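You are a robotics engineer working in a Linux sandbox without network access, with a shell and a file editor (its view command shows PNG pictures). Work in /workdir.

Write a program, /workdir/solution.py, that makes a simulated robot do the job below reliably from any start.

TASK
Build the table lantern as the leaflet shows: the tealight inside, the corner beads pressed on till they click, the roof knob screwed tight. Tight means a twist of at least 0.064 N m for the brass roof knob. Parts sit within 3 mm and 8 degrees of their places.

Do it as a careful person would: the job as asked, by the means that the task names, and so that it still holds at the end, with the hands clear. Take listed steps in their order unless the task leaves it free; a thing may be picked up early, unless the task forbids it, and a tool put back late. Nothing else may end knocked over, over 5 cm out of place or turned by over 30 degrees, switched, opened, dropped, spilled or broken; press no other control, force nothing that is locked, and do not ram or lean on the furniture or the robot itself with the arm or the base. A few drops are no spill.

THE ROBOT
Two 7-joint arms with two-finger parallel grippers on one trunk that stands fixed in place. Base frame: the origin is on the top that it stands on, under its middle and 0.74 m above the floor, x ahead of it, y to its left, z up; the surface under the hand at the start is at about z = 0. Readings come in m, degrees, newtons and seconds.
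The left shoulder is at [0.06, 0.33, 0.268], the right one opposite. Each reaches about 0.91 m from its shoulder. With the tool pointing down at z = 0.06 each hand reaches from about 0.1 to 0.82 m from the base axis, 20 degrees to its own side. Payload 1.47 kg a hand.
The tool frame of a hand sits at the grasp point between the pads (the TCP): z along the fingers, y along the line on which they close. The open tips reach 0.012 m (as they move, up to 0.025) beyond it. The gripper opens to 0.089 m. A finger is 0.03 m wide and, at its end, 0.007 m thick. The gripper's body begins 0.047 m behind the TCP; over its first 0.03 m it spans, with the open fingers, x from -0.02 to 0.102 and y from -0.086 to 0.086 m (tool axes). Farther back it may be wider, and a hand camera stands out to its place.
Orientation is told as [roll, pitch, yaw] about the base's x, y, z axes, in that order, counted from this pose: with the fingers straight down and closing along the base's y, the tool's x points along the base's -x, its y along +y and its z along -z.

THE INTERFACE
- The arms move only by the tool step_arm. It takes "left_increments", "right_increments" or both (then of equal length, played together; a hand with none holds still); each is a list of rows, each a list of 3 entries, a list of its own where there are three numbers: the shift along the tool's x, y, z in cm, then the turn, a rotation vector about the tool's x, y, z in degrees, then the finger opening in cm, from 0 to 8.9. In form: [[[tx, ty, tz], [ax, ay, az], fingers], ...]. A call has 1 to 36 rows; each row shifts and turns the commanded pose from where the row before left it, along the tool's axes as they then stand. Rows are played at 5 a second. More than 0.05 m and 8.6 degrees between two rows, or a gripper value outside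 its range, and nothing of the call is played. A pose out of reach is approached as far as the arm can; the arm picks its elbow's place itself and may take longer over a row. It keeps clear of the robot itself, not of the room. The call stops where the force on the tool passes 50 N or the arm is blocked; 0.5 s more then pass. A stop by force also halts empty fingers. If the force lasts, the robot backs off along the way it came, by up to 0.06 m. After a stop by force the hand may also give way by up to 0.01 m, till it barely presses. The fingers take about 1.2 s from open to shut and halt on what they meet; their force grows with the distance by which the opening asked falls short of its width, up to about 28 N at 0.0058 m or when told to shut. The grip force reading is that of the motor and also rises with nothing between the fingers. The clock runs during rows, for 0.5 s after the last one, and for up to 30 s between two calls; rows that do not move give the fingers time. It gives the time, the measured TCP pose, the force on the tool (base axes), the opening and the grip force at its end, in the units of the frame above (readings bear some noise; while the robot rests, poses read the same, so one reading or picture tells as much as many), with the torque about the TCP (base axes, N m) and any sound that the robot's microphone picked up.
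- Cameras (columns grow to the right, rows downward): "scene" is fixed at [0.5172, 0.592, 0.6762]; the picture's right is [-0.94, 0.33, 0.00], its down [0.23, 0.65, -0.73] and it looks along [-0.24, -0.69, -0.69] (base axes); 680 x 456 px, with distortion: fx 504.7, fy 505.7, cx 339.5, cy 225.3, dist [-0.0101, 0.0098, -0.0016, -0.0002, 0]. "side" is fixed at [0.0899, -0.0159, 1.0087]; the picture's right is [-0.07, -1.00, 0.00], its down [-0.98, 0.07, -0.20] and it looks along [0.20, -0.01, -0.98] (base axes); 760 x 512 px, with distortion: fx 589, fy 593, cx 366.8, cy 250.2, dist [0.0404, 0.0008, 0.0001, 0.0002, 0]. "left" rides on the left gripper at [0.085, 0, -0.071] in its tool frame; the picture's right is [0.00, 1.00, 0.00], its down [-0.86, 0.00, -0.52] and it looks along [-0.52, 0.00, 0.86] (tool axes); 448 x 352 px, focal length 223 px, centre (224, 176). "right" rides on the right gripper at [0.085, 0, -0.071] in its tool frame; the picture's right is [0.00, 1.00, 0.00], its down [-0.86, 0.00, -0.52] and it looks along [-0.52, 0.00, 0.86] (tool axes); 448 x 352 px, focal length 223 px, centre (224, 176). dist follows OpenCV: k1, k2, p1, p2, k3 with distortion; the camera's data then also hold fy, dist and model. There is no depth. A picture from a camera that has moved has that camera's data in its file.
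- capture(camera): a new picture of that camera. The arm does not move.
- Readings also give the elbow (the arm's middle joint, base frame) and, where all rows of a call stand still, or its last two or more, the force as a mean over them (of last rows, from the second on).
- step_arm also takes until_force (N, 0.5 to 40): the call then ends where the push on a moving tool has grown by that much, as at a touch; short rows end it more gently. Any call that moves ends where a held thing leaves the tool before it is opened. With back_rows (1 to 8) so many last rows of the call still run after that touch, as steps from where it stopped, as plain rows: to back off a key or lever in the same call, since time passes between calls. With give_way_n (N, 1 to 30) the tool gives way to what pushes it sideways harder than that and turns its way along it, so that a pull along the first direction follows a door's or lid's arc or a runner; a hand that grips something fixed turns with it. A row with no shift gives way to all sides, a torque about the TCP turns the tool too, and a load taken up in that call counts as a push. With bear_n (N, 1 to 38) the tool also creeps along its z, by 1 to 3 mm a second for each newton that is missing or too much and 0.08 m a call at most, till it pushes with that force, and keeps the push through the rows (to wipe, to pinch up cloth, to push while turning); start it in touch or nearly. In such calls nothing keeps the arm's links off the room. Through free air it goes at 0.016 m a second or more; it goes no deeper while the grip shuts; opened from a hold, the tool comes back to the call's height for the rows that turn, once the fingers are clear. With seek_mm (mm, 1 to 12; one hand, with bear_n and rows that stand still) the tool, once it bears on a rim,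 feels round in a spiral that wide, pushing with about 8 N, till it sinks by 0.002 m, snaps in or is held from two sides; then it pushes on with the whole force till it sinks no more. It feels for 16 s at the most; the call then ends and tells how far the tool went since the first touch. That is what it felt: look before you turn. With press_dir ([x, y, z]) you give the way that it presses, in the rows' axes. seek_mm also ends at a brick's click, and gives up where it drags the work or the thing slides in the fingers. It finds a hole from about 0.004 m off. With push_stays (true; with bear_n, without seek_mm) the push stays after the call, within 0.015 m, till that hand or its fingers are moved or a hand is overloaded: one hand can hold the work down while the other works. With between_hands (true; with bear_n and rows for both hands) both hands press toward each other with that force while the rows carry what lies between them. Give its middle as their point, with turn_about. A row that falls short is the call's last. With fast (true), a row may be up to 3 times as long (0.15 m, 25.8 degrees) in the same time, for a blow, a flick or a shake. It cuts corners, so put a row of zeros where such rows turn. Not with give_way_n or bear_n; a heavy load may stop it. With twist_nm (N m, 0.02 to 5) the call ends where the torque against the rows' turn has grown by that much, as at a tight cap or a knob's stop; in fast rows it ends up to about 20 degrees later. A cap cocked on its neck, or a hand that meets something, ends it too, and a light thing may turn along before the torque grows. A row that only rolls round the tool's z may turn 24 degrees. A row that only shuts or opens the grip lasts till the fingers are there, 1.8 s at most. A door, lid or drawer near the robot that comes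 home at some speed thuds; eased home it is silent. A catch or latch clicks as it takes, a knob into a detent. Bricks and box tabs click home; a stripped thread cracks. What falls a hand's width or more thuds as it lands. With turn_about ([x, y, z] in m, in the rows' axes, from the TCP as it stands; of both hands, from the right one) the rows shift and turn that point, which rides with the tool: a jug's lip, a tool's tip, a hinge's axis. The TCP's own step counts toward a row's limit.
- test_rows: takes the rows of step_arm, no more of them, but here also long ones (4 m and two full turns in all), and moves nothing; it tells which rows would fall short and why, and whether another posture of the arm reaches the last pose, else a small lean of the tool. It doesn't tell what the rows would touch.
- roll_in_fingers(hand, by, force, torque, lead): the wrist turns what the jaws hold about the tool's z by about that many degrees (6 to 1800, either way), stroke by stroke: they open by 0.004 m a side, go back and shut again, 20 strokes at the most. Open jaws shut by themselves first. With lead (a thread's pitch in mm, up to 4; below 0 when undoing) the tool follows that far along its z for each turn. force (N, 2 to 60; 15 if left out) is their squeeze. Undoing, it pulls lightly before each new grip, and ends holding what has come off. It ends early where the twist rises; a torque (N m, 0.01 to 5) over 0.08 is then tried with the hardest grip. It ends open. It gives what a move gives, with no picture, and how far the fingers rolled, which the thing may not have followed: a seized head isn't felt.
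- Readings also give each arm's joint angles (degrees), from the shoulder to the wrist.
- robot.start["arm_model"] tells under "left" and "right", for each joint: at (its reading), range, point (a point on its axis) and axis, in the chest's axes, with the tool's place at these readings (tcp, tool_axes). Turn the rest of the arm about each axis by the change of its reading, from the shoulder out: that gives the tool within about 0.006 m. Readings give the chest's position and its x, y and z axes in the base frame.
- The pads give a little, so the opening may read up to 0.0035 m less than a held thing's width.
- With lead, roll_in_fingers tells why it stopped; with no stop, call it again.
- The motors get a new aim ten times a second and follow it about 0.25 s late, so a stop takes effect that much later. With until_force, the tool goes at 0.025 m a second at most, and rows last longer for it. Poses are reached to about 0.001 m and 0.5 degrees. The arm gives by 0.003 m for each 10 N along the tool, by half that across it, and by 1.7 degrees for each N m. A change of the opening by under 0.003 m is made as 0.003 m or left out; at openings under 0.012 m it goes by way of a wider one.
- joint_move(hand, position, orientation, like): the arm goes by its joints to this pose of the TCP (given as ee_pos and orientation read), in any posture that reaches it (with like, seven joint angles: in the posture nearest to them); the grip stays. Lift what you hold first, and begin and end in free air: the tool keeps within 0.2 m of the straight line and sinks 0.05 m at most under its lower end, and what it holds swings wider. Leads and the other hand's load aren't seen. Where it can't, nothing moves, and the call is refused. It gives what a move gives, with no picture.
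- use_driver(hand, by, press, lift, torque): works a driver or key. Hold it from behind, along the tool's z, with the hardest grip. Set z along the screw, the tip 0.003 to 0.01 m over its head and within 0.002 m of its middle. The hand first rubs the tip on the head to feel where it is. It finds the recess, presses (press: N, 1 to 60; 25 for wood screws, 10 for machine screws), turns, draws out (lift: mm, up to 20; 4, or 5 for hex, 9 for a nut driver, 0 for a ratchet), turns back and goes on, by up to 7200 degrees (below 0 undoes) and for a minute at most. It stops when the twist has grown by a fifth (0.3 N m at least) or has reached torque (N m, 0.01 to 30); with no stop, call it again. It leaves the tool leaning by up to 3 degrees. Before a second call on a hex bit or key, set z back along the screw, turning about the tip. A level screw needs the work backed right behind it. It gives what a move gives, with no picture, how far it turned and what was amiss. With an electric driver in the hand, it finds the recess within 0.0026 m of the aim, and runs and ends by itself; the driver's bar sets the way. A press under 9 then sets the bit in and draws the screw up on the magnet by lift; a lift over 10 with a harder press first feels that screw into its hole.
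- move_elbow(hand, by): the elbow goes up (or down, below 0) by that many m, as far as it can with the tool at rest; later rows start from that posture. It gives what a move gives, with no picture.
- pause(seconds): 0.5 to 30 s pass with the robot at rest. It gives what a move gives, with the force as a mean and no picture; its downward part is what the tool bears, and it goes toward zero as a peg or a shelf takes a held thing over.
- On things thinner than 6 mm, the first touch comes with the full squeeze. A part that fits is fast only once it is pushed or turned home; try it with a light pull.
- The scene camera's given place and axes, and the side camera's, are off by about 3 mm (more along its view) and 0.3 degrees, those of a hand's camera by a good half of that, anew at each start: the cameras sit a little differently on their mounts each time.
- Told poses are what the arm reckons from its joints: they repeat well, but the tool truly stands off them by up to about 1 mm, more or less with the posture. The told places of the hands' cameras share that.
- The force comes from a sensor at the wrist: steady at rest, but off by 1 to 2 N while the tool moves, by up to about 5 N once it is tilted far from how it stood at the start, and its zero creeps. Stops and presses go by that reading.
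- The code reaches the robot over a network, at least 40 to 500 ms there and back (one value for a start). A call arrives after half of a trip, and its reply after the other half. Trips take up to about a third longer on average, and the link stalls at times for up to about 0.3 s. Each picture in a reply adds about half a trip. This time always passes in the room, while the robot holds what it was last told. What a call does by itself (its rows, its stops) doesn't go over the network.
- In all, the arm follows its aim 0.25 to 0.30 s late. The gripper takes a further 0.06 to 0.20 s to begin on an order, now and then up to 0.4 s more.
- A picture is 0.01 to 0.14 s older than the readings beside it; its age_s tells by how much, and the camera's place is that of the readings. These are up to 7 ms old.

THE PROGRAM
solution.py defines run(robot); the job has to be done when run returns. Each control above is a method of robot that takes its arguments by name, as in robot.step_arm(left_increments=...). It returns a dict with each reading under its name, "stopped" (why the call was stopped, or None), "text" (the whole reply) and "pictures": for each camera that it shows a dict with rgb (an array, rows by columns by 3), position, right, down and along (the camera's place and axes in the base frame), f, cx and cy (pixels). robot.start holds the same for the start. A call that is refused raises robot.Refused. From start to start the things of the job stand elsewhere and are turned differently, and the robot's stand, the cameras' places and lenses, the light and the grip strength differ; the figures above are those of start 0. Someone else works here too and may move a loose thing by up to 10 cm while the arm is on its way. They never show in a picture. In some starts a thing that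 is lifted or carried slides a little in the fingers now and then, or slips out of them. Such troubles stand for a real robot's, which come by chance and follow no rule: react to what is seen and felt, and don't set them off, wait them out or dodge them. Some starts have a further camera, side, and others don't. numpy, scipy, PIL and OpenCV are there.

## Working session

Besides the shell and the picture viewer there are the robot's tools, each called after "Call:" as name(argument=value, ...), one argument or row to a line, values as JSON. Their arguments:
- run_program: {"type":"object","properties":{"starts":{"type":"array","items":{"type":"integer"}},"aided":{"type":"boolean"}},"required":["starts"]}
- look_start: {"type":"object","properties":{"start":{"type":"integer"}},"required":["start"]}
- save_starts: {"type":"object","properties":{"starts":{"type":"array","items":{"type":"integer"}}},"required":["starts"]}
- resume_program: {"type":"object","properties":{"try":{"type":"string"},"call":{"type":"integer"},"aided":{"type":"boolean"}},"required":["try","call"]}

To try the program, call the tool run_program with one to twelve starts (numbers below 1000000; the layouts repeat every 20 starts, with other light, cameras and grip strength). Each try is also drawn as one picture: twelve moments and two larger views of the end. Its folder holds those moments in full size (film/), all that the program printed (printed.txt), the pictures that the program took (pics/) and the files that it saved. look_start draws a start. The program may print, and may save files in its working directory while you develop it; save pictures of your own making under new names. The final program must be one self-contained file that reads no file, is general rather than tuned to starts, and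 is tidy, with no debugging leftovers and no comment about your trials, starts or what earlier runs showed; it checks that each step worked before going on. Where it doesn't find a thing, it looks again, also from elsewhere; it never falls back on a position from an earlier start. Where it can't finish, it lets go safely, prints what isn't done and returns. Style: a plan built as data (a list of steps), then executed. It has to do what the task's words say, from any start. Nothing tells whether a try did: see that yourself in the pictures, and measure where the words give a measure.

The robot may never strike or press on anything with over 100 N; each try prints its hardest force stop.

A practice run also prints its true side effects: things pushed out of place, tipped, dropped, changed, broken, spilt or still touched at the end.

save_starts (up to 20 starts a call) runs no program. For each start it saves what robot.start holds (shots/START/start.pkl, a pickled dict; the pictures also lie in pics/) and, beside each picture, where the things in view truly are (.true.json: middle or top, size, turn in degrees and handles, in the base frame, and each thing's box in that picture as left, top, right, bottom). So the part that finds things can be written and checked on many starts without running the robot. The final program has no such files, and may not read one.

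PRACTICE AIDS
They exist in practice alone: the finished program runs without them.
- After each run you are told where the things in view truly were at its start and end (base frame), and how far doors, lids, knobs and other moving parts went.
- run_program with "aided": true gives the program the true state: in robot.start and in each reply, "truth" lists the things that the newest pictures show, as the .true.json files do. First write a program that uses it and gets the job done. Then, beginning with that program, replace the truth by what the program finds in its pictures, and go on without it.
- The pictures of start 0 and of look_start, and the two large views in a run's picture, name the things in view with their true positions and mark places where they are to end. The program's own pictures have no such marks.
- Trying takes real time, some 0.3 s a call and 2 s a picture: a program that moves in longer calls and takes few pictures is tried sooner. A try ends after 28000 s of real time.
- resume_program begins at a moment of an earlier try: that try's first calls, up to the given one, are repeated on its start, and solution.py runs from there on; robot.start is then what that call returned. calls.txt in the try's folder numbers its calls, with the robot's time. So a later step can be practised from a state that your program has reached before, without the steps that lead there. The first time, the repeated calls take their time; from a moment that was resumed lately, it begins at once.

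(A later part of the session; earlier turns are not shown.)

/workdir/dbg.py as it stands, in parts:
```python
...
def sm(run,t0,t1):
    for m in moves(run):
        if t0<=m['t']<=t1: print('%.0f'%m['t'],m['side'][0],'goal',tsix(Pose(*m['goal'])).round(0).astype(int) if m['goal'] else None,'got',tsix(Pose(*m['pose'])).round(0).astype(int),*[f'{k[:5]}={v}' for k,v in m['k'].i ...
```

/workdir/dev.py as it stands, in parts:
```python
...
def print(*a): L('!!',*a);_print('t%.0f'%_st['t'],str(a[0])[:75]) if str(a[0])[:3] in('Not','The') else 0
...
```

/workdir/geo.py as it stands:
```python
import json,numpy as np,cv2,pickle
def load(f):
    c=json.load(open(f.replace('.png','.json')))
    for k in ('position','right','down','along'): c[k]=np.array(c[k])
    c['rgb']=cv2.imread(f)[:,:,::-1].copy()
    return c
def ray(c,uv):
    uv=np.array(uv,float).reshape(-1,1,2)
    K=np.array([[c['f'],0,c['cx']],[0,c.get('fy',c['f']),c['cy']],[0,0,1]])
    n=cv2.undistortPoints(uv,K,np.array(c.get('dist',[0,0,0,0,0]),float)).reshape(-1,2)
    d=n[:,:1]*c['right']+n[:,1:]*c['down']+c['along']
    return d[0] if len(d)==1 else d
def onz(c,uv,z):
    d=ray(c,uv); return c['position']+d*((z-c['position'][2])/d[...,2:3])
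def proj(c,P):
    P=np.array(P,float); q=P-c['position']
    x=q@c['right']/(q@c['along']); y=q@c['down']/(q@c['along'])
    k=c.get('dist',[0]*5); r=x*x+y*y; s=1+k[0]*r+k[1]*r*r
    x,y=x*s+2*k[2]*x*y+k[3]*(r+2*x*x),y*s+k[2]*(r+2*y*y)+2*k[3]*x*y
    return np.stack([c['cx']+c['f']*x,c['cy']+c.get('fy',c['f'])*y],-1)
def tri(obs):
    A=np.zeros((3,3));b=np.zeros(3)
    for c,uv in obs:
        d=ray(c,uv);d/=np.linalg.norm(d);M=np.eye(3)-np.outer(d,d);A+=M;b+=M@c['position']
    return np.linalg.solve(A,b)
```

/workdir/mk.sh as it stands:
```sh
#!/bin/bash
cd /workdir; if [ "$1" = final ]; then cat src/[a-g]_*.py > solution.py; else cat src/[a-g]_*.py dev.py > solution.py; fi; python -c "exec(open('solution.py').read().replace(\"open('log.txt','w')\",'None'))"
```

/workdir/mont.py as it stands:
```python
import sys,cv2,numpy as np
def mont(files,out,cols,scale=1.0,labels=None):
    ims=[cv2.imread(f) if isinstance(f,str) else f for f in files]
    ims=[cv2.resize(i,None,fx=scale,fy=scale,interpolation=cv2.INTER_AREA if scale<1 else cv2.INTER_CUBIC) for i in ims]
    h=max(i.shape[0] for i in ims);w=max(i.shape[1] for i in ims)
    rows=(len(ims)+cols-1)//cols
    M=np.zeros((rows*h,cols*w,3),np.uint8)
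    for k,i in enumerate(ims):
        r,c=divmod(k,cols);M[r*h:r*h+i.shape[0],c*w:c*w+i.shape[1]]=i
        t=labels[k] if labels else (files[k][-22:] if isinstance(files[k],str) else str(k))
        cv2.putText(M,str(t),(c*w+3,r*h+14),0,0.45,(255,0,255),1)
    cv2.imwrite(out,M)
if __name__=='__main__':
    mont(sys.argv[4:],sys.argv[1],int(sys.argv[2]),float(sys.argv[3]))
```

```bash
cd /workdir && ls runs | tail -15; ls runs/047*140* | head; cat pp.py; for s in 140 145; do d=$(ls -d runs/047*$s*); echo $d; cat $d/printed.txt | cut -c1-200; tail -40 $d/calls.txt | cut -c1-220; done
```

```text
046_start136
046_start137
046_start138
047_start139
047_start140
047_start141
047_start142
047_start143
047_start144
047_start145
047_start146
047_start147
047_start148
047_start149
047_start150
calls.txt
film
film.png
pics
printed.txt
solution.py
# pp.py RUN START idx-expr cols scale : montage of a run's pics/ (hand captures in order)
import sys,glob,cv2
from mont import mont
F=sorted((f for f in glob.glob(f'runs/{sys.argv[1]}_start{sys.argv[2]}/pics/*.png') if '/000_' not in f),key=lambda f:int(f.split('/')[-1].split('_')[0]))
I=eval('['+sys.argv[3]+']')
mont([cv2.imread(F[i]) for i in I],'v/a.png',int(sys.argv[4]),float(sys.argv[5]),[f"{i%len(F)} {F[i].split('/')[-1][:-4]}" for i in I])
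runs/047_start140
post 2 onto its rod: the post has left the fingers
post 2 onto its rod: the post is not where it was
post 2 onto its rod: the post is not where it was
post 2 onto its rod: the post is not where it was
post 2 onto its rod: the post is not where it was
post 2 onto its rod: the post is not where it was
post 2 onto its rod: the post is not where it was
post 2 onto its rod: the post is not where it was
post 2 onto its rod: the post is not where it was
post 2 onto its rod: the post is not where it was
Not done: post 2 onto its rod; post 3 onto its rod; post 4 onto its rod; blue panel between its posts; green panel between its posts; yellow panel between its posts; red panel between its posts; frame
293 480.7 s test_rows
294 480.8 s test_rows
295 481.6 s step_arm
296 482.4 s step_arm
297 488.1 s step_arm
298 488.9 s step_arm
299 489.0 s capture
300 490.2 s step_arm
301 494.4 s step_arm
302 495.2 s step_arm
303 500.6 s step_arm
304 501.6 s step_arm
305 502.4 s step_arm
306 502.6 s test_rows
307 502.7 s test_rows
308 503.5 s step_arm
309 504.3 s step_arm
310 509.8 s step_arm
311 510.6 s step_arm
312 510.7 s capture
313 511.9 s step_arm
314 516.1 s step_arm
315 517.0 s step_arm
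316 522.4 s step_arm
317 523.2 s step_arm
318 524.0 s test_rows
319 525.5 s step_arm
320 533.3 s step_arm
321 535.6 s step_arm
322 541.2 s step_arm
323 541.3 s capture
324 542.6 s step_arm
325 544.1 s step_arm
326 545.3 s step_arm
327 547.7 s step_arm
328 548.9 s step_arm
329 556.5 s step_arm
330 557.4 s step_arm
331 564.6 s step_arm
332 565.4 s step_arm
runs/047_start145
green panel between its posts: stopped in row 1 (right hand): the force on the tool changed by as much as was asked; the commanded pose now lies on the row's line, as far along as the tool got
green panel between its posts: stopped in row 1 (right hand): the force on the tool changed by as much as was asked; the commanded pose now lies on the row's line, as far along as the tool got
green panel between its posts: stopped in row 1 (right hand): the force on the tool changed by as much as was asked; the commanded pose now lies on the row's line, as far along as the tool got
green panel between its posts: stopped in row 1 (right hand): the force on the tool changed by as much as was asked; the commanded pose now lies on the row's line, as far along as the tool got
green panel between its posts: stopped in row 1 (right hand): the force on the tool changed by as much as was asked; the commanded pose now lies on the row's line, as far along as the tool got
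green panel between its posts: stopped in row 1 (right hand): the force on the tool changed by as much as was asked; the commanded pose now lies on the row's line, as far along as the tool got
green panel between its posts: stopped in row 1 (right hand): the force on the tool changed by as much as was asked; the commanded pose now lies on the row's line, as far along as the tool got
green panel between its posts: stopped in row 1 (right hand): the force on the tool changed by as much as was asked; the commanded pose now lies on the row's line, as far along as the tool got
green panel between its posts: stopped in row 1 (right hand): the force on the tool changed by as much as was asked; the commanded pose now lies on the row's line, as far along as the tool got
green panel between its posts: stopped in row 1 (right hand): the force on the tool changed by as much as was asked; the commanded pose now lies on the row's line, as far along as the tool got
Not done: green panel between its posts; yellow panel between its posts; red panel between its posts; frame onto the rods; bead 1 pressed on till it clicks; bead 2 pressed on till it clicks; bead 3 pr
339 528.4 s step_arm
340 530.6 s step_arm
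341 530.7 s test_rows
342 532.5 s step_arm
343 532.5 s capture
344 533.8 s step_arm
345 533.8 s capture
346 535.6 s step_arm
347 536.7 s step_arm
348 538.9 s step_arm
349 539.1 s test_rows
350 540.9 s step_arm
351 541.0 s capture
352 542.8 s step_arm
353 543.9 s step_arm
354 546.1 s step_arm
355 546.2 s test_rows
356 548.1 s step_arm
357 548.2 s capture
358 550.0 s step_arm
359 551.1 s step_arm
360 553.4 s step_arm
361 553.5 s test_rows
362 555.4 s step_arm
363 555.5 s capture
364 557.3 s step_arm
365 558.4 s step_arm
366 559.3 s step_arm
367 562.5 s step_arm
368 568.8 s step_arm
369 568.9 s capture
370 570.3 s step_arm
371 571.7 s step_arm
372 573.0 s step_arm
373 575.4 s step_arm
374 576.6 s step_arm
375 581.7 s step_arm
376 582.5 s step_arm
377 585.8 s step_arm
378 586.6 s step_arm
```

```bash
cd /workdir && ./mk.sh
```

```text
(no output)
```

Call:
run_program(
  starts=[140,143,145],
)

```text
start 140: the program ran to its end; ended at 1030 s after 547 calls; force stops 0; side effects: none; picture: runs/048_start140/film.png
truly, at the start (base frame, m): lantern base middle [0.319, 0.032, 0.066], turned -86.0 degrees; brass tealight dish middle [0.204, -0.095, 0.007], turned -164.0 degrees; tealight middle [0.352, -0.096, 0.009], turned 9.0 degrees; grooved post middle [0.478, 0.272, 0.062], turned 95.0 degrees; grooved post middle [0.483, 0.219, 0.062], turned -175.0 degrees; grooved post middle [0.487, 0.165, 0.062], turned 95.0 degrees; grooved post middle [0.492, 0.111, 0.062], turned -175.0 degrees; red window panel middle [0.494, -0.157, 0.052], turned -90.0 degrees; yellow window panel middle [0.414, -0.273, 0.052], turned -90.0 degrees; green window panel middle [0.494, -0.273, 0.052], turned -90.0 degrees; blue window panel middle [0.414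, -0.157, 0.052], turned -90.0 degrees; square frame middle [0.31, 0.222, 0.019], turned -84.0 degrees; copper roof middle [0.226, -0.233, 0.029], turned 30.0 degrees; white corner bead middle [0.499, 0.033, 0.008], turned 75.0 degrees; white corner bead middle [0.447, -0.049, 0.008], turned -39.0 degrees; white corner bead middle [0.189, 0.039, 0.008], turned 111.0 degrees
truly, at the end (base frame, m): lantern base middle [0.32, 0.031, 0.066], turned -88.0 degrees; brass tealight dish middle [0.32, 0.031, 0.021], turned -133.0 degrees; tealight middle [0.321, 0.031, 0.026], turned -19.0 degrees; grooved post middle [0.368, 0.083, 0.064], turned -178.0 degrees; grooved post middle [0.268, 0.08, 0.064], turned -89.0 degrees; grooved post middle [0.271, -0.02, 0.064], turned 3.0 degrees; grooved post middle [0.371, -0.017, 0.064], turned 92.0 degrees; red window panel middle [0.269, 0.03, 0.066], turned 92.0 degrees; yellow window panel middle [0.321, -0.019, 0.066], turned -178.0 degrees; green window panel middle [0.37, 0.033, 0.066], turned -88.0 degrees; blue window panel middle [0.318, 0.081, 0.066], turned 2.0 degrees; square frame middle [0.32, 0.031, 0.119], turned -88.0 degrees; copper roof middle [0.32, 0.032, 0.145], turned 92.0 degrees; white corner bead middle [0.271, -0.02, 0.131], turned 109.0 degrees; white corner bead middle [0.268, 0.08, 0.131], turned -4.0 degrees; white corner bead middle [0.368, 0.083, 0.131], turned 141.0 degrees
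t1030 The lantern is built.

start 143: the program ran to its end; ended at 3067 s after 1584 calls; force stops 0; side effects: none; picture: runs/048_start143/film.png
truly, at the start (base frame, m): lantern base middle [0.347, -0.103, 0.066], turned -91.0 degrees; brass tealight dish middle [0.21, -0.205, 0.007], turned -144.0 degrees; tealight middle [0.311, -0.247, 0.009], turned 57.0 degrees; grooved post middle [0.481, 0.18, 0.062], turned 84.0 degrees; grooved post middle [0.475, 0.126, 0.062], turned 174.0 degrees; grooved post middle [0.47, 0.072, 0.062], turned 84.0 degrees; grooved post middle [0.464, 0.018, 0.062], turned 174.0 degrees; red window panel middle [0.476, -0.3, 0.052], turned -90.0 degrees; yellow window panel middle [0.396, -0.415, 0.052], turned -90.0 degrees; green window panel middle [0.476, -0.416, 0.052], turned -90.0 degrees; blue window panel middle [0.397, -0.299, 0.052], turned -90.0 degrees; square frame middle [0.237, 0.081, 0.019], turned -63.0 degrees; copper roof middle [0.177, -0.458, 0.029], turned 5.0 degrees; white corner bead middle [0.502, -0.035, 0.008], turned 78.0 degrees; white corner bead middle [0.23, -0.064, 0.008], turned -104.0 degrees; white corner bead middle [0.594, -0.388, 0.008], turned -37.0 degrees
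truly, at the end (base frame, m): lantern base middle [0.399, -0.095, 0.066], turned -72.0 degrees; brass tealight dish middle [0.399, -0.095, 0.021], turned -64.0 degrees; tealight middle [0.399, -0.096, 0.026], turned 134.0 degrees; grooved post middle [0.431, -0.032, 0.064], turned -162.0 degrees; grooved post middle [0.336, -0.063, 0.064], turned -71.0 degrees; grooved post middle [0.367, -0.159, 0.064], turned 18.0 degrees; grooved post middle [0.463, -0.127, 0.064], turned 108.0 degrees; red window panel middle [0.351, -0.111, 0.066], turned 108.0 degrees; yellow window panel middle [0.415, -0.143, 0.066], turned -162.0 degrees; green window panel middle [0.447, -0.08, 0.066], turned -72.0 degrees; blue window panel middle [0.383, -0.048, 0.066], turned -162.0 degrees; square frame middle [0.4, -0.095, 0.119], turned -72.0 degrees; copper roof middle [0.4, -0.095, 0.145], turned 17.0 degrees; white corner bead middle [0.431, -0.032, 0.131], turned 70.0 degrees; white corner bead middle [0.368, -0.158, 0.131], turned -141.0 degrees; white corner bead middle [0.462, -0.127, 0.131], turned 9.0 degrees
t3067 The lantern is built.

start 145: the program ran to its end; ended at 1035 s after 541 calls; force stops 1, the hardest at 50 N; side effects: none; picture: runs/048_start145/film.png
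truly, at the start (base frame, m): lantern base middle [0.359, 0.003, 0.066], turned -77.0 degrees; brass tealight dish middle [0.184, -0.058, 0.007], turned 141.0 degrees; tealight middle [0.481, 0.035, 0.009], turned -103.0 degrees; grooved post middle [0.463, 0.299, 0.062], turned 94.0 degrees; grooved post middle [0.467, 0.245, 0.062], turned -176.0 degrees; grooved post middle [0.471, 0.191, 0.062], turned 94.0 degrees; grooved post middle [0.474, 0.137, 0.062], turned -176.0 degrees; red window panel middle [0.474, -0.182, 0.052], turned -86.0 degrees; yellow window panel middle [0.403, -0.303, 0.052], turned -86.0 degrees; green window panel middle [0.483, -0.297, 0.052], turned -86.0 degrees; blue window panel middle [0.394, -0.188, 0.052], turned -86.0 degrees; square frame middle [0.33, 0.223, 0.019], turned -77.0 degrees; copper roof middle [0.221, -0.333, 0.029], turned -120.0 degrees; white corner bead middle [0.308, 0.34, 0.008], turned 159.0 degrees; white corner bead middle [0.496, -0.032, 0.008], turned -86.0 degrees; white corner bead middle [0.173, 0.186, 0.008], turned -51.0 degrees
truly, at the end (base frame, m): lantern base middle [0.36, 0.004, 0.066], turned -76.0 degrees; brass tealight dish middle [0.361, 0.004, 0.021], turned 125.0 degrees; tealight middle [0.362, 0.004, 0.026], turned -119.0 degrees; grooved post middle [0.421, -0.033, 0.064], turned 104.0 degrees; grooved post middle [0.324, -0.057, 0.064], turned 14.0 degrees; grooved post middle [0.397, 0.064, 0.064], turned -166.0 degrees; grooved post middle [0.3, 0.04, 0.064], turned -76.0 degrees; red window panel middle [0.312, -0.009, 0.066], turned -76.0 degrees; yellow window panel middle [0.372, -0.045, 0.066], turned -166.0 degrees; green window panel middle [0.409, 0.016, 0.066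], turned -76.0 degrees; blue window panel middle [0.348, 0.052, 0.066], turned 14.0 degrees; square frame middle [0.361, 0.004, 0.119], turned -76.0 degrees; copper roof middle [0.361, 0.004, 0.145], turned -77.0 degrees; white corner bead middle [0.3, 0.04, 0.131], turned 113.0 degrees; white corner bead middle [0.421, -0.033, 0.131], turned -98.0 degrees; white corner bead middle [0.324, -0.057, 0.131], turned -50.0 degrees
t1034 The lantern is built.
```

```bash
cd /workdir; cat tb.sh q.sh qq.sh; ./tb.sh 048 | cut -c1-220
```

```text
#!/bin/bash
# tb.sh RUN : troubles per start
for d in runs/$1_start*; do echo -n "${d#runs/*_start}: "; grep '!!' $d/log.txt | grep -v "built\|Not done" | sed 's/ *\([0-9]*\) !! \([a-z]* [a-z0-9]\)[^:]*: /\1 \2: /; s/stopped in row.*asked.*/TOUCH/; s/the //g; s/is not where it was/gone/; s/has left fingers/SLIP/' | cut -c1-50 | head -${2:-9} | tr '\n' ';'; echo; done
#!/bin/bash
# q.sh RUN START t0 t1 : terse log
awk -v a=$3 -v b=$4 '$1>=a && $1<=b' runs/$1_start$2/log.txt | grep -v "N$\| find \|host shift\|LOW ELB\|do move_el\| == " | sed 's/the force on the tool changed.*/TOUCH/; s/; the commanded pose.*//; s/  */ /g; s/(first [0-9.]*)//; s/ cpu.*//; s/ look \([0-9]*\) .*/ #\1/; s/!! [^:]*:/!!/; s/\[ /[/g; s/share /s/' | tr -d "'(," | awk '{ if ($2 ~ /^#/) printf "%s ", $2; else print $0}' | cut -c1-${5:-190}
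#!/bin/bash
# qq.sh RUN START t0 t1 : very terse
./q.sh $1 $2 $3 $4 | grep -v "lantern \[\| part \|seat \[\|held \[" | sed 's/#[0-9]* //g; s/ y\[[^]]*\]//; s/ panel//; s/ off .*//; s/text stops so far[^|]*| //; s/\(\.[0-9]\)[0-9] /\1 /g'
140: 133 dish i: dish SLIP;
143: 301 dish i: dish gone;509 dish i: dish gone;764 dish i: base gone;821 dish i: dish gone;1253 blue p: TOUCH;1260 blue p: base gone;1330 blue p: base gone;1354 blue p: base gone;1392 blue p: base gone;
145: 643 bead 2: TOUCH;
```

```bash
cd /workdir && ./q.sh 048 145 560 720 230; echo; ./q.sh 048 143 0 1500 150 | head -120
```

```text
#61  563 part bead [-1.01 -0.01 0. ] s0.96  
#62  569 part bead [0.76 0.98 0. ] s1.00  
#63  578 held [-0.04 0.2 0.99 0. 0. -0. ] s0.62  
 578 lantern [361.82 3.65 -1.46 -0.06 0.1 13.75] s0.73  
 582 lower 7.5 off [0.38 0.68] F [0.3 1.0 0.9] ) stop
#64  585 held [-0.06 0.43 -0.41 0. 0. 0. ] s0.78  
 585 lantern [361.43 3.81 -1.5 -0.05 0.07 14. ] s0.69  
 589 lower 6.9 off [-0.46 0.36] F [-1.1 0.2 0.2] ) stop
#65  592 held [-0. -0.12 0.12 0. 0. 0. ] s0.65  
 592 lantern [360.59 3.27 -1.33 -0.04 0.09 14.4 ] s0.72  
 595 lower 9.4 off [-0.47 0.26] F [-0.3 0.2 0.6] ) stop
#66  598 held [-0.03 0.19 -0.58 0. 0. 0. ] s0.70  
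 598 lantern [360.51 3.43 -1.38 -0.02 0.09 14.42] s0.68  
 603 lower 2.5 off [-0.05 0.31] F [-0.4 0.1 0.9] ) stop
#67  607 lantern [360.45 3.59 -1.86 0.06 0.11 14.87] s0.72  
 612 bear 12 [396.8 65.7 162.2] yaw -136.0 twist 0.02 [-1.2 -0.9 11.9]
 615 text heard: snap
 615 bear 20 [396.3 65.2 161.4] yaw -135.9 twist 0.03 [-1.4 -0.4 19.3]
 616 bear 1 [393.8 62.8 161.7] yaw -136.0 twist 0.0 [-0.1 -0.2 2.9]
 627 choose l bead c[308.3 341.3 7.5] lean 0 z[0. 0. 1.] y[-0. 1. 0.]  tilt 0/0 w16)
#68  636 part bead [-0.72 -1.41 0. ] s1.00  
 642 text stopped in row 3 left hand): the force on the tool passed its limit at 50 N the readings are from after the stop)
 643 !! stopped in row 1 left hand): TOUCH
 654 choose l bead c[307.6 339.8 7.5] lean 0 z[0. 0. 1.] y[-0. 1. 0.]  tilt 0/0 w16)
#69  665 part bead [0.62 0.09 0. ] s1.00  
#70  670 part bead [-0.39 -0.34 0. ] s0.96  
#71  680 held [-0.07 -0.12 0.23 -0. -0. -0. ] s0.96  
 680 lantern [361.1 3.47 0.3 -0.01 0.07 14.83] s0.91  
 685 lower 0.9 off [-0.24 -0.26] F [-0.2 -1.0 1.2] ) stop
#72  689 lantern [360.81 3.3 0.54 -0.01 0.08 14.94] s0.95  
 694 bear 12 [299.9 38.3 163.1] yaw 14.6 twist 0.0 [-0.6 1.4 11.5]
 697 text heard: snap
 697 bear 20 [299.7 38.8 162.2] yaw 14.6 twist 0.0 [0.2 -0.4 18.0]
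 698 bear 1 [297.5 42.1 162.6] yaw 14.6 twist 0.01 [1.3 -2.1 2.3]
 699 choose l bead c[174.2 186.3 7.5] lean 0 z[0. 0. 1.] y[-0. 1. 0.]  tilt 10/10 w16)
#73  710 part bead [-0.93 0.19 0. ] s1.00  
#74  716 part bead [0.31 -0.14 0. ] s1.00  

#0 #1 #2 #3 #4 #5 #6 #7 #8  86 lantern [347.84 -104.06 0.05 -0.22 -0.22 -1.13] s0.52  [0. 0. 0. 0. 0. 0.] 
#9 #10 #11 #12  125 lantern [347.85 -102.7 -0.02 0.06 -0.07 -1.15] s0.93  [0.66 2.29 -1.4 0.05 0.02 0. ] 
#13 #14 #15 #16 #17  166 locate 5 None s0.82 
#18 #19 #20 #21 #22  204 locate 5 None s0.68 
#23 #24 #25 #26 #27  242 locate 5 dish c[211.2 -202.3 6.4] lean 0 z[0. 0. 1.] y[-0. 1. 0.] s0.95 
#28 #29 #30 #31  289 locate 4 dish c[210.5 -204.1 5.1] lean 0 z[0. 0. 1.] y[-0. 1. 0.] s0.95 
 289 choose r dish c[210.5 -204.1 5.1] lean 0 z[0. 0. 1.] y[-0. 1. 0.]  tilt 0/0 w45)
#32  301 part dish [0. 0. 0.] s0.30  FAIL
 301 !! the dish is not where it was
#33 #34  323 locate 2 None s0.18 
#35 #36 #37 #38 #39  359 locate 5 None s0.27 
#40 #41 #42 #43 #44  400 locate 5 None s0.75 
#45 #46 #47 #48 #49  439 locate 5 dish c[211.7 -202.5 6.2] lean 0 z[0. 0. 1.] y[-0. 1. 0.] s0.85 
#50 #51 #52 #53  496 locate 4 dish c[209.9 -204.5 5.1] lean 0 z[0. 0. 1.] y[-0. 1. 0.] s0.97 
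 496 choose r dish c[209.9 -204.5 5.1] lean 0 z[0. 0. 1.] y[-0. 1. 0.]  tilt 0/0 w45)
#54  509 part dish [0. 0. 0.] s0.33  FAIL
 509 !! the dish is not where it was
#55 #56  531 locate 2 None s0.23 
#57 #58 #59 #60 #61  563 locate 5 None s0.27 
#62 #63 #64 #65 #66  606 locate 5 dish c[441.2 -478.8 113.5] lean 0 z[0. 0. 1.] y[-0. 1. 0.] s0.68 
#67 #68 #69 #70  633 locate 4 None s0.23 
#71 #72 #73 #74 #75  671 locate 5 dish c[212.3 -202.7 6.6] lean 0 z[0. 0. 1.] y[-0. 1. 0.] s0.88 
#76 #77 #78 #79  729 locate 4 dish c[209.9 -203.9 5.4] lean 0 z[0. 0. 1.] y[-0. 1. 0.] s0.95 
 729 choose r dish c[209.9 -203.9 5.4] lean 0 z[0. 0. 1.] y[-0. 1. 0.]  tilt 0/0 w45)
#80  742 part dish [-0.77 -6.84 0. ] s0.40  
#81  749 part dish [0. 0. 0.] s0.38  
#82  764 held [0. 0. 0. 0. 0. 0.] s0.35  
 764 lantern [347.85 -102.7 -0.02 0.06 -0.07 -1.15] s0.40  FAIL
 764 !! the base is not where it was
#83 #84  788 lantern [347.89 -103.53 0.38 -0.01 -0. -0.96] s0.56  
#85  800 held [0. 0. 0. 0. 0. 0.] s0.34  
 800 lantern [348.49 -104.65 -1.45 0.12 0.01 -1.18] s0.59  
 804 lower 1.7 off [0.91 0.57] F [0.2 -0.2 0.5] ) stop
#86 #87 #88  821 seat [0.35 0.26 0. ] FAIL
 821 !! the dish is not where it was
#89 #90  836 locate 2 None s0.40 
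#91 #92 #93 #94 #95  872 locate 5 dish c[346.4 -103.5 18.9] lean 0 z[0. 0. 1.] y[0.02 1. 0. ] s0.82 
#96 #97 #98 #99  918 locate 4 dish c[344.6 -104.2 20. ] lean 0 z[0. 0. 1.] y[0.02 1. 0. ] s0.64 
 918 choose l dish c[344.6 -104.2 20. ] lean 0 z[0. 0. 1.] y[0.02 1. 0. ]  tilt 0/0 w45)
#100  933 part dish [0.67 2.94 1.18] s0.91  
#101  939 part dish [0.15 0.5 0. ] s0.70  
#102  951 held [0.01 -0.11 0.16 0. 0.01 0. ] s0.82  
 951 lantern [347.38 -102.6 -0.18 0.08 -0.1 -1.17] s0.95  
 955 lower -1.8 off [0.37 -1.49] F [0.5 0.5 -0.3] ) stop
#103 #104  964 seat [0.48 0.65] 
 964 choose l tealight c[313. -247.5 8.5] lean 0 z[0. 0. 1.] y[-0. 1. 0.]  tilt 0/0 w38)
#105  974 part tealight [-0.82 1.64 0. ] s0.57  
#106  981 part tealight [0.5 0.17 0. ] s0.82  
#107  996 held [-0.2 0.15 0.26 -0. -0. -0. ] s0.85  
 996 lantern [348.2 -103.75 -0.23 0.08 -0.09 -1.06] s0.93  
 1000 lower 0.8 off [-0.1 -0.39] F [0.1 -0.2 0.3] ) stop
#108  1004 seat [1.] 
 1004 choose l post c[482.7 179. 62. ] lean 0 z[0. 0. 1.] y[-0.99 0.11 0. ]  tilt 0/0 w20)
#109  1015 part post [0.64 1.68 179.37] s1.00  
 1015 choose l post c[481.1 179.9 62. ] lean 0 z[0. 0. 1.] y[0.99 -0.12 0. ]  tilt 0/0 w20)
#110  1027 part post [-0.93 -0.4 1.61] s0.99  
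#111  1035 part post [0.25 0.22 -0.78] s0.91  
#112  1046 held [-0.24 -0.01 0.45 0.17 0.26 -0. ] s0.99  
 1046 lantern [348.99 -104.65 -0.04 0.08 0.07 -1.15] s0.97  
 1056 lower -0.5 off [0.28 -0.66] F [0.6 0.2 0.0] ) stop
#113  1060 seat [0.95] 
 1060 choose l post c[477. 125.3 62. ] lean 0 z[0. 0. 1.] y[-0.99 0.11 0. ]  tilt 0/0 w20)
#114  1068 part post [1.2 1.71 -90.13] s0.98  
 1068 choose l post c[475.4 126.7 62. ] lean 0 z[0. 0. 1.] y[0.11 0.99 0. ]  tilt 0/0 w20)
#115  1072 part post [-0.22 -0.09 1.17] s0.98  
#116  1080 part post [0.21 -0.12 -0.84] s0.96  
#117  1092 held [-0.23 0.4 -0.04 0.41 0.03 -0.01] s0.96  
 1092 lantern [349.47 -104.79 -0.1 0.11 -0.08 -1.69] s0.89  
 1101 lower 0.0 off [0.31 -1.17] F [0.2 0.4 0.3] ) stop
#118  1105 seat [0.92] 
 1105 choose l post c[471.2 71.7 62. ] lean 0 z[0. 0. 1.] y[-0.99 0.11 0. ]  tilt 0/0 w20)
#119  1114 part post [1.23 1.42 179.83] s0.99  
 1114 choose l post c[469.9 73. 62. ] lean 0 z[0. 0. 1.] y[0.99 -0.11 0. ]  tilt 0/0 w20)
#120  1118 part post [-0.38 0.01 -0.29] s0.99  
#121  1126 part post [0.3 -0.35 0.5 ] s0.95  
#122  1138 held [-0.14 0.27 0.18 0.3 0.41 0.08] s0.99  
 1138 lantern [350.36 -105.57 0.41 -0.05 -0.04 -1.69] s0.97  
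 1147 lower -0.8 off [0.74 0.73] F [0.3 0.1 0.3] ) stop
#123  1151 seat [0.8] 
 1151 choose l post c[465.4 18. 62. ] lean 0 z[0. 0. 1.] y[-0.99 0.11 0. ]  tilt 0/0 w20)
#124  1162 part post [1.43 1.66 -92.14] s0.98  
 1162 choose l post c[463.9 19.6 62. ] lean 0 z[0. 0. 1.] y[0.14 0.99 0. ]  tilt 0/0 w20)
#125  1165 part post [-0.14 -0.7 2.05] s0.98  
#126  1173 part post [0.2 0.24 0.19] s1.00  
#127  1185 held [-0.24 -0.09 -0.28 -0.23 0.63 0.07] s0.86  
 1185 lantern [350.88 -104.62 0.43 -0.02 -0.09 -1.8 ] s0.98  
 1194 lower -0.2 off [1.81 1.11] F [0.0 -0.7 0.1] ) stop
#128  1198 seat [0.85] 
 1207 choose r blue panel c[399.6 -294.9 51.5] lean 0 z[0. 0. 1.] y[-1. -0.03 0. ]  tilt 0/0 w3)
#129  1216 part blue panel [-2.48 -1.24 -1.96] s0.98  
#130  1224 part blue panel [1.2 -0.56 0.11] s0.96  
#131  1236 held [0.32 0.47 2.59 0.35 5. 0.06] s0.66  
 1236 lantern [353.37 -105.93 -0.12 -0.12 -0.15 -0.86] s0.54  
#132  1238 held [-0.18 -0.54 -2.52 -0.45 -3.98 -0.02] s0.47  
 1238 lantern [353.51 -106.44 -0.43 -0.01 -0.16 -0.67] s0.50  
#133  1240 held [0.58 0.25 -3.4 0.34 4.26 0.01] s0.65  
 1240 lantern [353.22 -106.44 -0.54 -0.13 -0.14 -0.67] s0.56  
 1244 lower 95.7 off [-0.08 -0.45] F [0.6 0.0 1.3] ) stop
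#134  1247 held [0.03 0.12 1.05 -0.04 -1.44 0.36] s0.62  
 1247 lantern [349.4 -105.52 -0.82 -0.05 -0.05 2.36] s0.50  
#135  1249 held [-0.83 0.06 1.03 -0.14 -1.24 0.12] s0.42  
 1249 lantern [350.19 -104.73 -0.71 -0.1 -0.15 2.14] s0.52  
 1253 !! stopped in row 1 right hand): TOUCH
#136  1258 held [0.65 0.08 2.96 0.08 4.15 -0.07] s0.62  
 1258 lantern [349.34 -104.73 -0.74 -0.06 -0. 2.37] s0.51  
#137  1260 held [-0.42 0.2 -3.51 -0.1 -9.44 -0.4 ] s0.51  
 1260 lantern [349.34 -104.73 -0.74 -0.06 -0. 2.37] s0.45  FAIL
 1260 !! the base is not where it was
#138 #139  1275 lantern [347.69 -104.1 -0.03 0.04 -0.08 2.58] s0.62  
#140  1282 held [0.39 -0.48 -2.44 0.3 0.72 -0.47] s0.55  
 1282 lantern [348.08 -103.57 -0.17 0.01 -0.18 2.44] s0.57  
 1286 lower 96.7 off [-0.25 -0.04] F [0.2 0.2 0.6] ) stop
#141  1289 held [-0.58 -0.1 1.53 0.15 -5.89 0.27] s0.59  
 1289 lantern [346.53 -102.95 -0. 0. -0.12 3.52] s0.59  
#142  1291 held [0.46 0.21 -1.1 -0.13 4.92 -0.21] s0.79  
 1291 lantern [346.32 -103.2 0.1 0.06 0.05 3.55] s0.65  
#143  1293 held [-0.02 -0.32 -0.16 -0.22 0.36 0.33] s0.53  
 1293 lantern [346.67 -103.76 -0.28 -0.08 -0.12 3.73] s0.55  
 1296 lower 96.8 off [0.22 0.51] F [0.5 0.2 0.8] ) stop
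#144  1299 held [-0.07 0.05 -0.06 0.02 -0.58 -0.11] s0.52  
```

```bash
cd /workdir && cat dbg.py | head -80; cat pv.py; python -c "
from dbg import *
sm('048_start145',615,672)"
```

```text
import glob,types,pickle,time
for f in sorted(glob.glob('/workdir/src/[a-g]_*.py')): exec(open(f).read())
from geo import load
from mont import mont
np.set_printoptions(precision=2,suppress=True,linewidth=170)
class FH:
    def __init__(s,mount=None): s.mount=np.zeros(6) if mount is None else np.array(mount,float);s.balance=np.ones(3)
def mkview(c,hand,width=88.9):
    if isinstance(c,str): c=load(c)
    hand.pose=Pose(1000*np.array(c['position']),np.array([c['right'],c['down'],c['along']]).T)@CAMERA_IN_TOOL.inverse();hand.width=width
    return View(hand,c)
def overlay(v,fn,pose,k=4,blinds=None,crop=12,gain=1):
    im=cv2.resize(np.clip(v.image[:,:,::-1]*gain,0,255).astype(np.uint8),None,fx=k,fy=k,interpolation=cv2.INTER_CUBIC)
    E=placed(fn(pose.inverse().at(v.camera.p)),pose);P0=v.pixels(E[:,0]);E=E[v.sees(E[:,0],blinds)]
    if not len(E): return im[:50,:50]
    q,n,ok=v.match(E,1.5);ok=ok>8;P=v.pixels(E[:,0])
    for a,b,o in zip(P,q,ok): cv2.circle(im,tuple(np.round((a+.5)*k-.5).astype(int).tolist()),1,(255,0,0) if o and norm(a-b)<.7 else (0,0,255),-1)
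    if crop is None: return im
    a=np.maximum((P.min(0)-crop)*k,0).astype(int);b=((P.max(0)+crop)*k).astype(int)
    return im[a[1]:b[1],a[0]:b[0]]
def six(p): return np.r_[p.p,turn_of(rz(-p.yaw)@p.R)[:2],wrap(p.yaw)]
def recs(run):
    out=[]
    for name in sorted(glob.glob(f'/workdir/runs/{run}/views*.pkl')):
        with open(name,'rb') as f:
            while True:
                try: out.append(pickle.load(f))
                except EOFError: break
    return out
def rview(r,H=None):
    H=H or FH(r['mount']);H.pose=Pose(*r['tool']);H.width=r['width'];return View(H,r)
def sheet(R,cols=4,scale=1,idx=None):
    idx=range(len(R)) if idx is None else idx
    mont([R[i]['rgb'][:,:,::-1].copy() for i in idx],'v/a.png',cols,scale,[f"{i} {R[i]['tag']}" for i in idx])
CAMERA_IN_TOOL = Pose((85, 0, -71), np.array([[0, -.8556, -.5176], [1, 0, 0], [0, -.5176, .8556]]))
KINDS={k.name:k for k in (BASE,DISH,TEALIGHT,POST,RED,YELLOW,GREEN,BLUE,FRAME,BEAD,ROOF,KNOB,RACK,LEAFLET,STAND,SLOTS)}
def rbench(r):
    b=Bench();b.lantern=r['lantern'] and Pose(*r['lantern']);b.built=[Part(KINDS[n],Pose(p,R)) for n,p,R in r['built']];b.loose=[Part(KINDS[n],Pose(p,R)) for n,p,R in r['loose']]
    return b,r['held'] and Part(KINDS[r['held'][0]],Pose(*r['held'][1:]))
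def crop(r,x0,y0,x1,y1,k=3): return cv2.resize(r['rgb'][y0:y1,x0:x1,::-1].copy(),None,fx=k,fy=k,interpolation=cv2.INTER_CUBIC)
def rjob(r,mount=None):
    j=Job.__new__(Job);v=rview(r,FH(mount) if mount is not None else None);j.hands=[v.hand];j.bench,j.held=rbench(r);return j,v
_fit0=fit;SH=[]
def fit(*a,**k):
    r=_fit0(*a,**k);SH.append((r[1],r[0]));return r
def best(): return max(SH,key=lambda a:a[0])
def moves(run):
    out=[]
    with open(glob.glob(f'/workdir/runs/{run}/moves.pkl')[0],'rb') as f:
        while True:
            try: out.append(pickle.load(f))
            except EOFError: return out
def tsix(p): return np.r_[p.p,turn_of(rz(-p.yaw)@p.R@TOOL_DOWN)[:2],wrap(p.yaw)]
def showmoves(run,t0,t1):
    for m in moves(run):
        if t0<=m['t']<=t1: print('%.0f'%m['t'],m['side'][0],'goal',tsix(Pose(*m['goal'])).round(1) if m['goal'] else None,'got',tsix(Pose(*m['pose'])).round(1),m['k'],(m['stopped'] or '')[:30],'F',m['F'],'w %.1f'%m['w'],'q',np.round(m['q']).astype(int),m['elb'].round())
def sm(run,t0,t1):
    for m in moves(run):
        if t0<=m['t']<=t1: print('%.0f'%m['t'],m['side'][0],'goal',tsix(Pose(*m['goal'])).round(0).astype(int) if m['goal'] else None,'got',tsix(Pose(*m['pose'])).round(0).astype(int),*[f'{k[:5]}={v}' for k,v in m['k'].items() if v is not None],'STOP' if m['stopped'] else '','F',m['F'],'w %.0f'%m['w'],'q7 %.0f'%m['q'][6])
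# pv.py RUN start:i,j start:k ... [cols scale]
from dbg import *
import sys
ims=[];lab=[];cols,scale=3,1
for a in sys.argv[2:]:
    if ':' in a:
        s,ii=a.split(':');R=recs(f'{sys.argv[1]}_start{s}')
        for i in eval('['+ii+']'): ims.append(R[i]['rgb'][:,:,::-1].copy());lab.append(f'{s}:{i}')
    else: cols,scale=eval(a)
mont(ims,'v/a.png',cols,scale,lab)
616 r goal None got [ 394   63  162    0    0 -136] rest=3 bear_=1 give_=2  F [-0.1, -0.2, 2.9] w 0 q7 -5
617 r goal [ 394   63  192    0    0 -136] got [ 394   63  191    0    0 -136]  F [-0.4, 0.6, 0.1] w 0 q7 -4
618 r goal [ 394   63  260    0    0 -136] got [ 394   62  260    0    0 -136]  F [-0.6, 0.4, 0.2] w 0 q7 -2
624 r goal [ 140 -640  380    0    0 -160] got [ 142 -640  383    0    0 -160]  F [-0.1, 0.4, 0.2] w 0 q7 -40
626 r goal [ 140 -640  380    0    0 -160] got [ 140 -640  380    0    0 -160]  F [0.1, 0.4, 0.2] w 0 q7 -40
627 r goal [ 140 -640  380    0    0 -160] got [ 140 -640  380    0    0 -160]  F [0.0, 0.4, 0.3] w 0 q7 -40
628 l goal [140 640 380   0   0 160] got [140 640 380   0   0 160]  F [-0.2, -0.9, 0.2] w 20 q7 -67
630 l goal [ 308  341  260    0    0 -180] got [307 340 259   0   0 180] grip=32  F [-0.1, -0.9, 0.0] w 32 q7 -5
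636 l goal [ 308  341  126    0    0 -180] got [ 307  341  126    0    0 -180] grip=32 until=6.0  F [0.0, -0.8, 0.1] w 32 q7 -5
638 l goal [ 308  340  126    0    0 -180] got [ 308  340  126    0    0 -180]  F [0.1, -0.8, 0.3] w 32 q7 -5
642 l goal [ 308  340   26    0    0 -180] got [ 307  340   35    0    0 -180] until=4.0 STOP F [0.0, -0.6, 0.2] w 32 q7 -5
643 l goal [ 308  340   26    0    0 -180] got [ 307  340   35    0    0 -180] until=4.0 STOP F [-0.3, -0.8, 1.0] w 32 q7 -5
644 l goal None got [ 307  340   35    0    0 -180] grip=46.0  F [-0.6, -1.8, -0.2] w 46 q7 -5
654 l goal [ 307  340  260    0    0 -180] got [ 309  341  260    0    0 -180] until=25  F [0.0, -1.0, -0.1] w 46 q7 -4
655 l goal [ 308  340  260    0    0 -180] got [ 308  341  260    0    0 -180]  F [0.1, -1.0, -0.2] w 46 q7 -4
659 l goal [308 340 260   0   0  60] got [308 340 260   0   0  60] grip=32  F [0.0, -0.7, 0.1] w 32 q7 -104
665 l goal [308 340 126   0   0  60] got [307 340 126   0   0  60] grip=32 until=6.0  F [-0.1, -0.9, 0.3] w 32 q7 -103
666 l goal [308 340 126   0   0  60] got [308 340 127   0   0  60]  F [-0.1, -1.2, 0.3] w 32 q7 -103
670 l goal [308 340  26   0   0  60] got [307 340  27   0   0  60] until=4.0  F [-0.1, -1.1, 0.2] w 32 q7 -104
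672 l goal None got [307 340  27   0   0  60] grip=0  F [-0.2, -0.8, 0.4] w 17 q7 -104
```

```bash
cd /workdir && python pv.py 048 143:0,1,2,3,4,5,6,9,32,131,133,50 4,0.9 && ls runs/048_start143/pics | head -5
```

```text
000_left.json
000_left.png
000_right.json
000_right.png
000_scene.json
```

View /workdir/v/a.png

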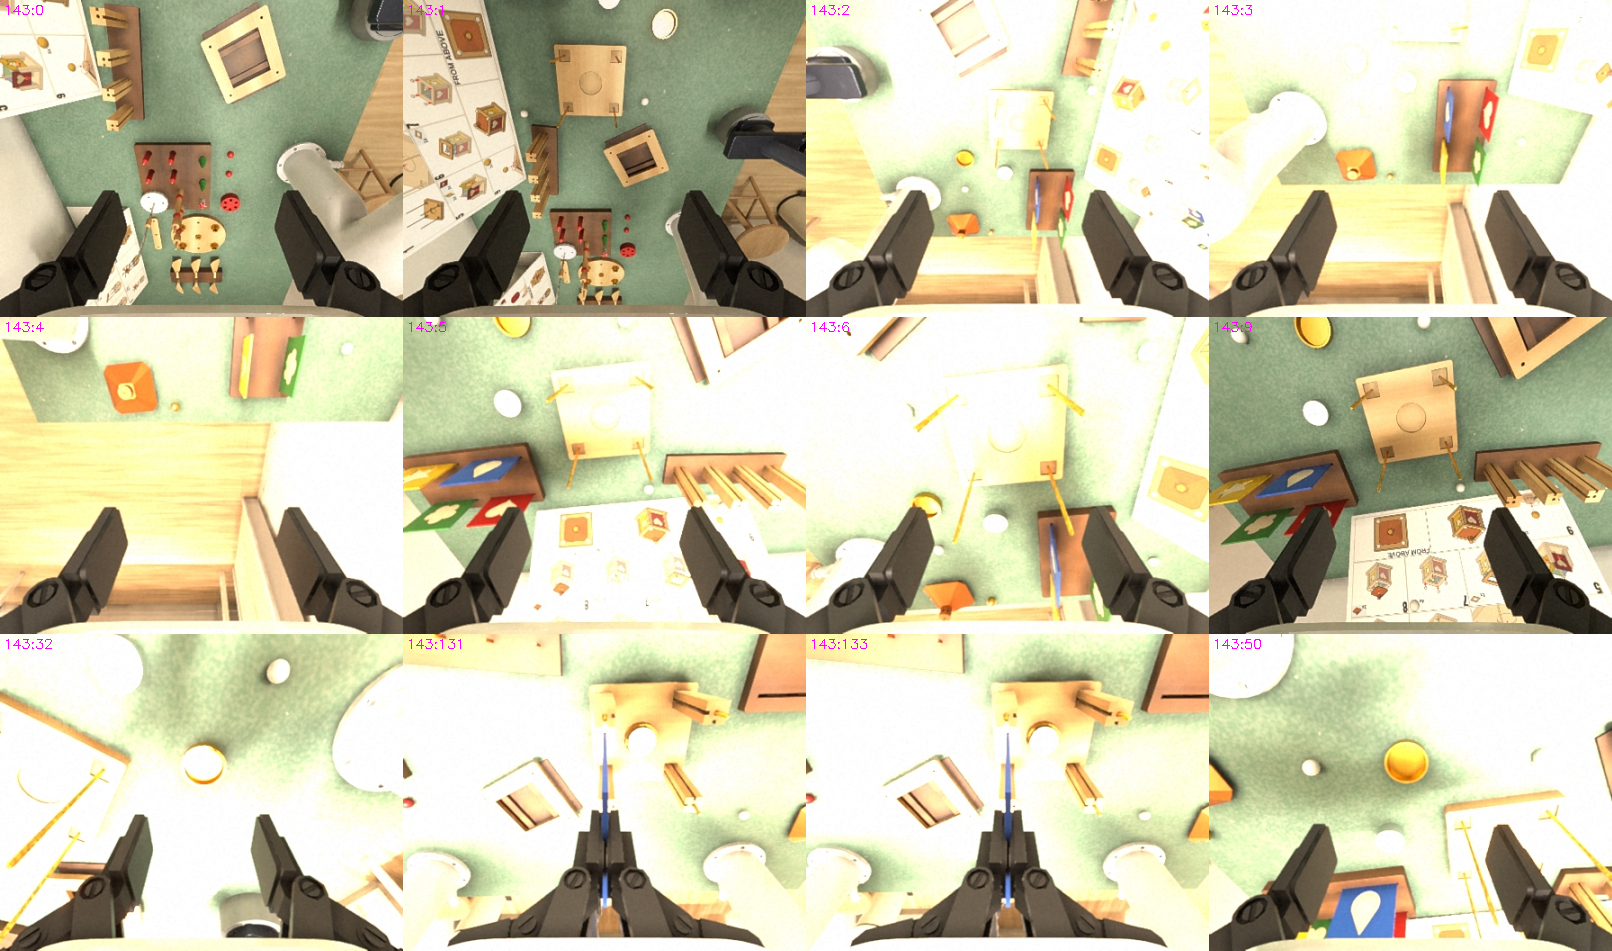

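```bash
cd /workdir && cat > t64.py <<'E'
import glob,cv2,numpy as np,re
seen={}
for d in sorted(glob.glob('runs/*_start*')):
    s=int(d.split('start')[-1])
    F=sorted((f for f in glob.glob(d+'/pics/*.png') if '/000_' not in f),key=lambda f:int(f.split('/')[-1].split('_')[0]))[:5]
    if len(F)<5: continue
    r={}
    for side in('left','right'):
        G=[f for f in F if side in f][:2]
        if not G: continue
        r[side]=np.mean([ (cv2.imread(f)[:200].min(2)>245).mean() for f in G]),np.mean([np.median(cv2.imread(f)[:200,:,1]) for f in G]),cv2.imread(d+f'/pics/000_{side}.png').mean()
    seen[s]=r
rows=sorted(((v[0],v[1],v[2],s,k) for s,r in seen.items() for k,v in r.items()),reverse=True)
print(len(seen),len(rows))
for r in rows[:14]: print('clip %.2f medG %.0f start-mean %.0f'%r[:3],r[3:])
print(np.percentile([r[1] for r in rows],[0,1,5,25,50,75,95,99,100]))
rows.sort(key=lambda r:r[1])
for r in rows[:5]+rows[-10:]: print('clip %.2f medG %.0f start-mean %.0f'%r[:3],r[3:])
E
python t64.py; python -c "
import cv2
from mont import mont
mont([cv2.resize(cv2.imread(f'runs/048_start143/pics/000_{k}.png'),(448,352)) for k in ('left','right','scene')]+[cv2.imread('runs/048_start145/pics/'+f) for f in sorted(__import__('os').listdir('runs/048_start145/pics')) if f.endswith('png')][71:75],'v/a.png',4,0.9,None)"
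```

```text
101 202
clip 0.42 medG 254 start-mean 208 (143, 'right')
clip 0.13 medG 194 start-mean 156 (52, 'right')
clip 0.13 medG 195 start-mean 176 (5, 'right')
clip 0.13 medG 193 start-mean 165 (109, 'right')
clip 0.11 medG 186 start-mean 150 (132, 'right')
clip 0.11 medG 182 start-mean 161 (69, 'right')
clip 0.10 medG 174 start-mean 152 (99, 'left')
clip 0.10 medG 178 start-mean 146 (113, 'right')
clip 0.09 medG 173 start-mean 147 (83, 'left')
clip 0.09 medG 186 start-mean 166 (139, 'left')
clip 0.09 medG 148 start-mean 139 (88, 'right')
clip 0.09 medG 176 start-mean 165 (133, 'right')
clip 0.08 medG 162 start-mean 144 (7, 'right')
clip 0.08 medG 186 start-mean 138 (68, 'right')
[ 93.5   130.51  140.5   149.    157.    169.    182.5   193.495 254.   ]
clip 0.00 medG 94 start-mean 85 (9, 'left')
clip 0.00 medG 125 start-mean 107 (66, 'left')
clip 0.00 medG 130 start-mean 126 (135, 'right')
clip 0.00 medG 132 start-mean 118 (74, 'left')
clip 0.00 medG 134 start-mean 135 (141, 'left')
clip 0.09 medG 186 start-mean 166 (139, 'left')
clip 0.05 medG 186 start-mean 157 (116, 'right')
clip 0.08 medG 186 start-mean 138 (68, 'right')
clip 0.11 medG 186 start-mean 150 (132, 'right')
clip 0.06 medG 187 start-mean 146 (64, 'left')
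clip 0.03 medG 188 start-mean 160 (114, 'right')
clip 0.13 medG 193 start-mean 165 (109, 'right')
clip 0.13 medG 194 start-mean 156 (52, 'right')
clip 0.13 medG 195 start-mean 176 (5, 'right')
clip 0.42 medG 254 start-mean 208 (143, 'right')
```

View /workdir/v/a.png

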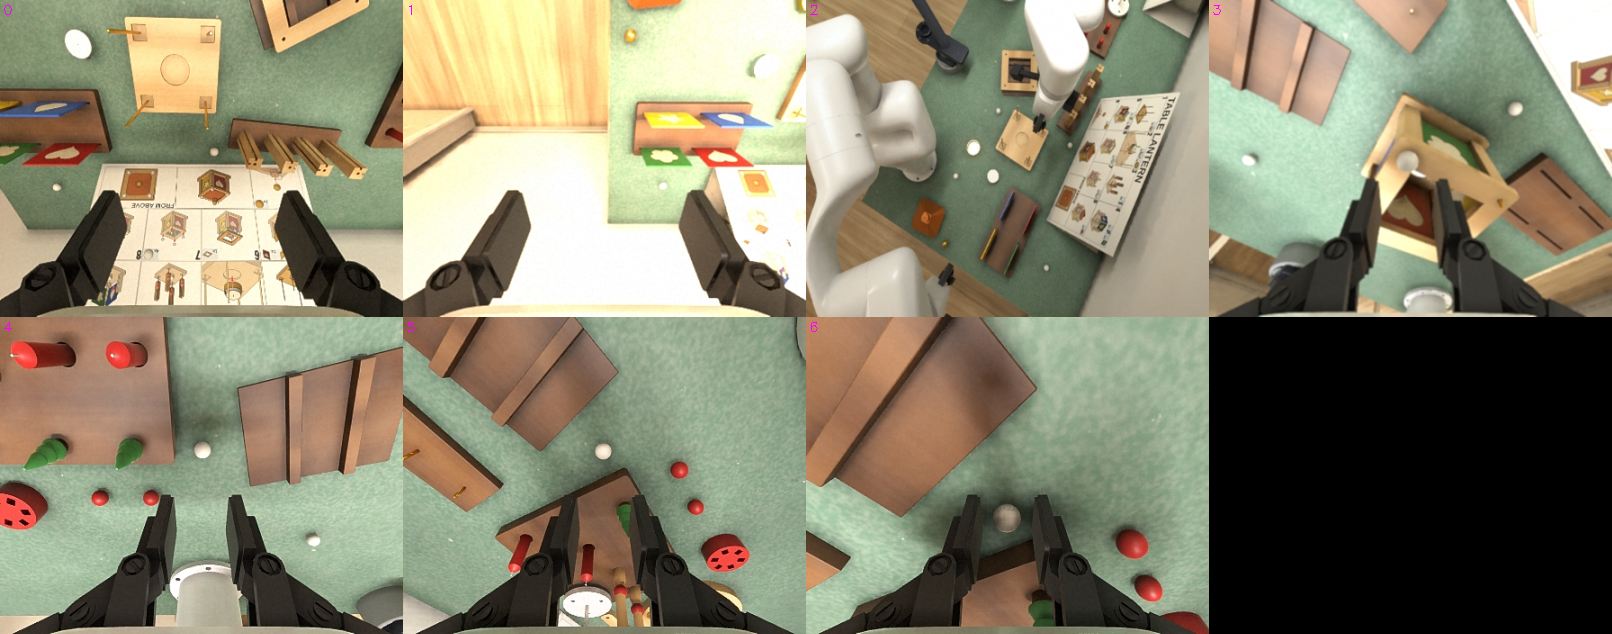

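```bash
cd /workdir; ls runs/047_start140/pics/*.png | wc -l; grep -c capture runs/047_start140/calls.txt; grep capture runs/047_start140/calls.txt | awk '{printf "%d:%s ", NR-1, $2}'; cat runs/047_start140/pics/$(ls runs/047_start140/pics | grep json | tail -1); python pp.py 047 140 "27,28,29,30,31,32,33,34,35,36,37,38" 4 0.9
```

```text
51
47
0:12.8 1:17.9 2:31.2 3:34.7 4:39.8 5:52.5 6:60.2 7:64.9 8:72.5 9:91.9 10:99.5 11:104.4 12:112.1 13:122.6 14:128.3 15:140.5 16:147.4 17:156.1 18:161.8 19:173.2 20:180.1 21:187.6 22:195.7 23:202.6 24:211.7 25:223.5 26:229.1 27:239.4 28:246.3 29:259.6 30:264.9 31:277.6 32:286.6 33:295.5 34:304.4 35:317.0 36:322.5 37:338.3 38:359.9 39:381.3 40:402.7 41:424.2 42:445.7 43:467.2 44:489.0 45:510.7 46:541.3 {"position": [0.2125, -0.2585, 0.1061], "right": [0.4981, 0.8671, -0.0003], "down": [0.601, -0.345, 0.721], "along": [0.6251, -0.3594, -0.6929], "f": 223.2, "cx": 224.0, "cy": 176.0, "age_s": 0.035}
```

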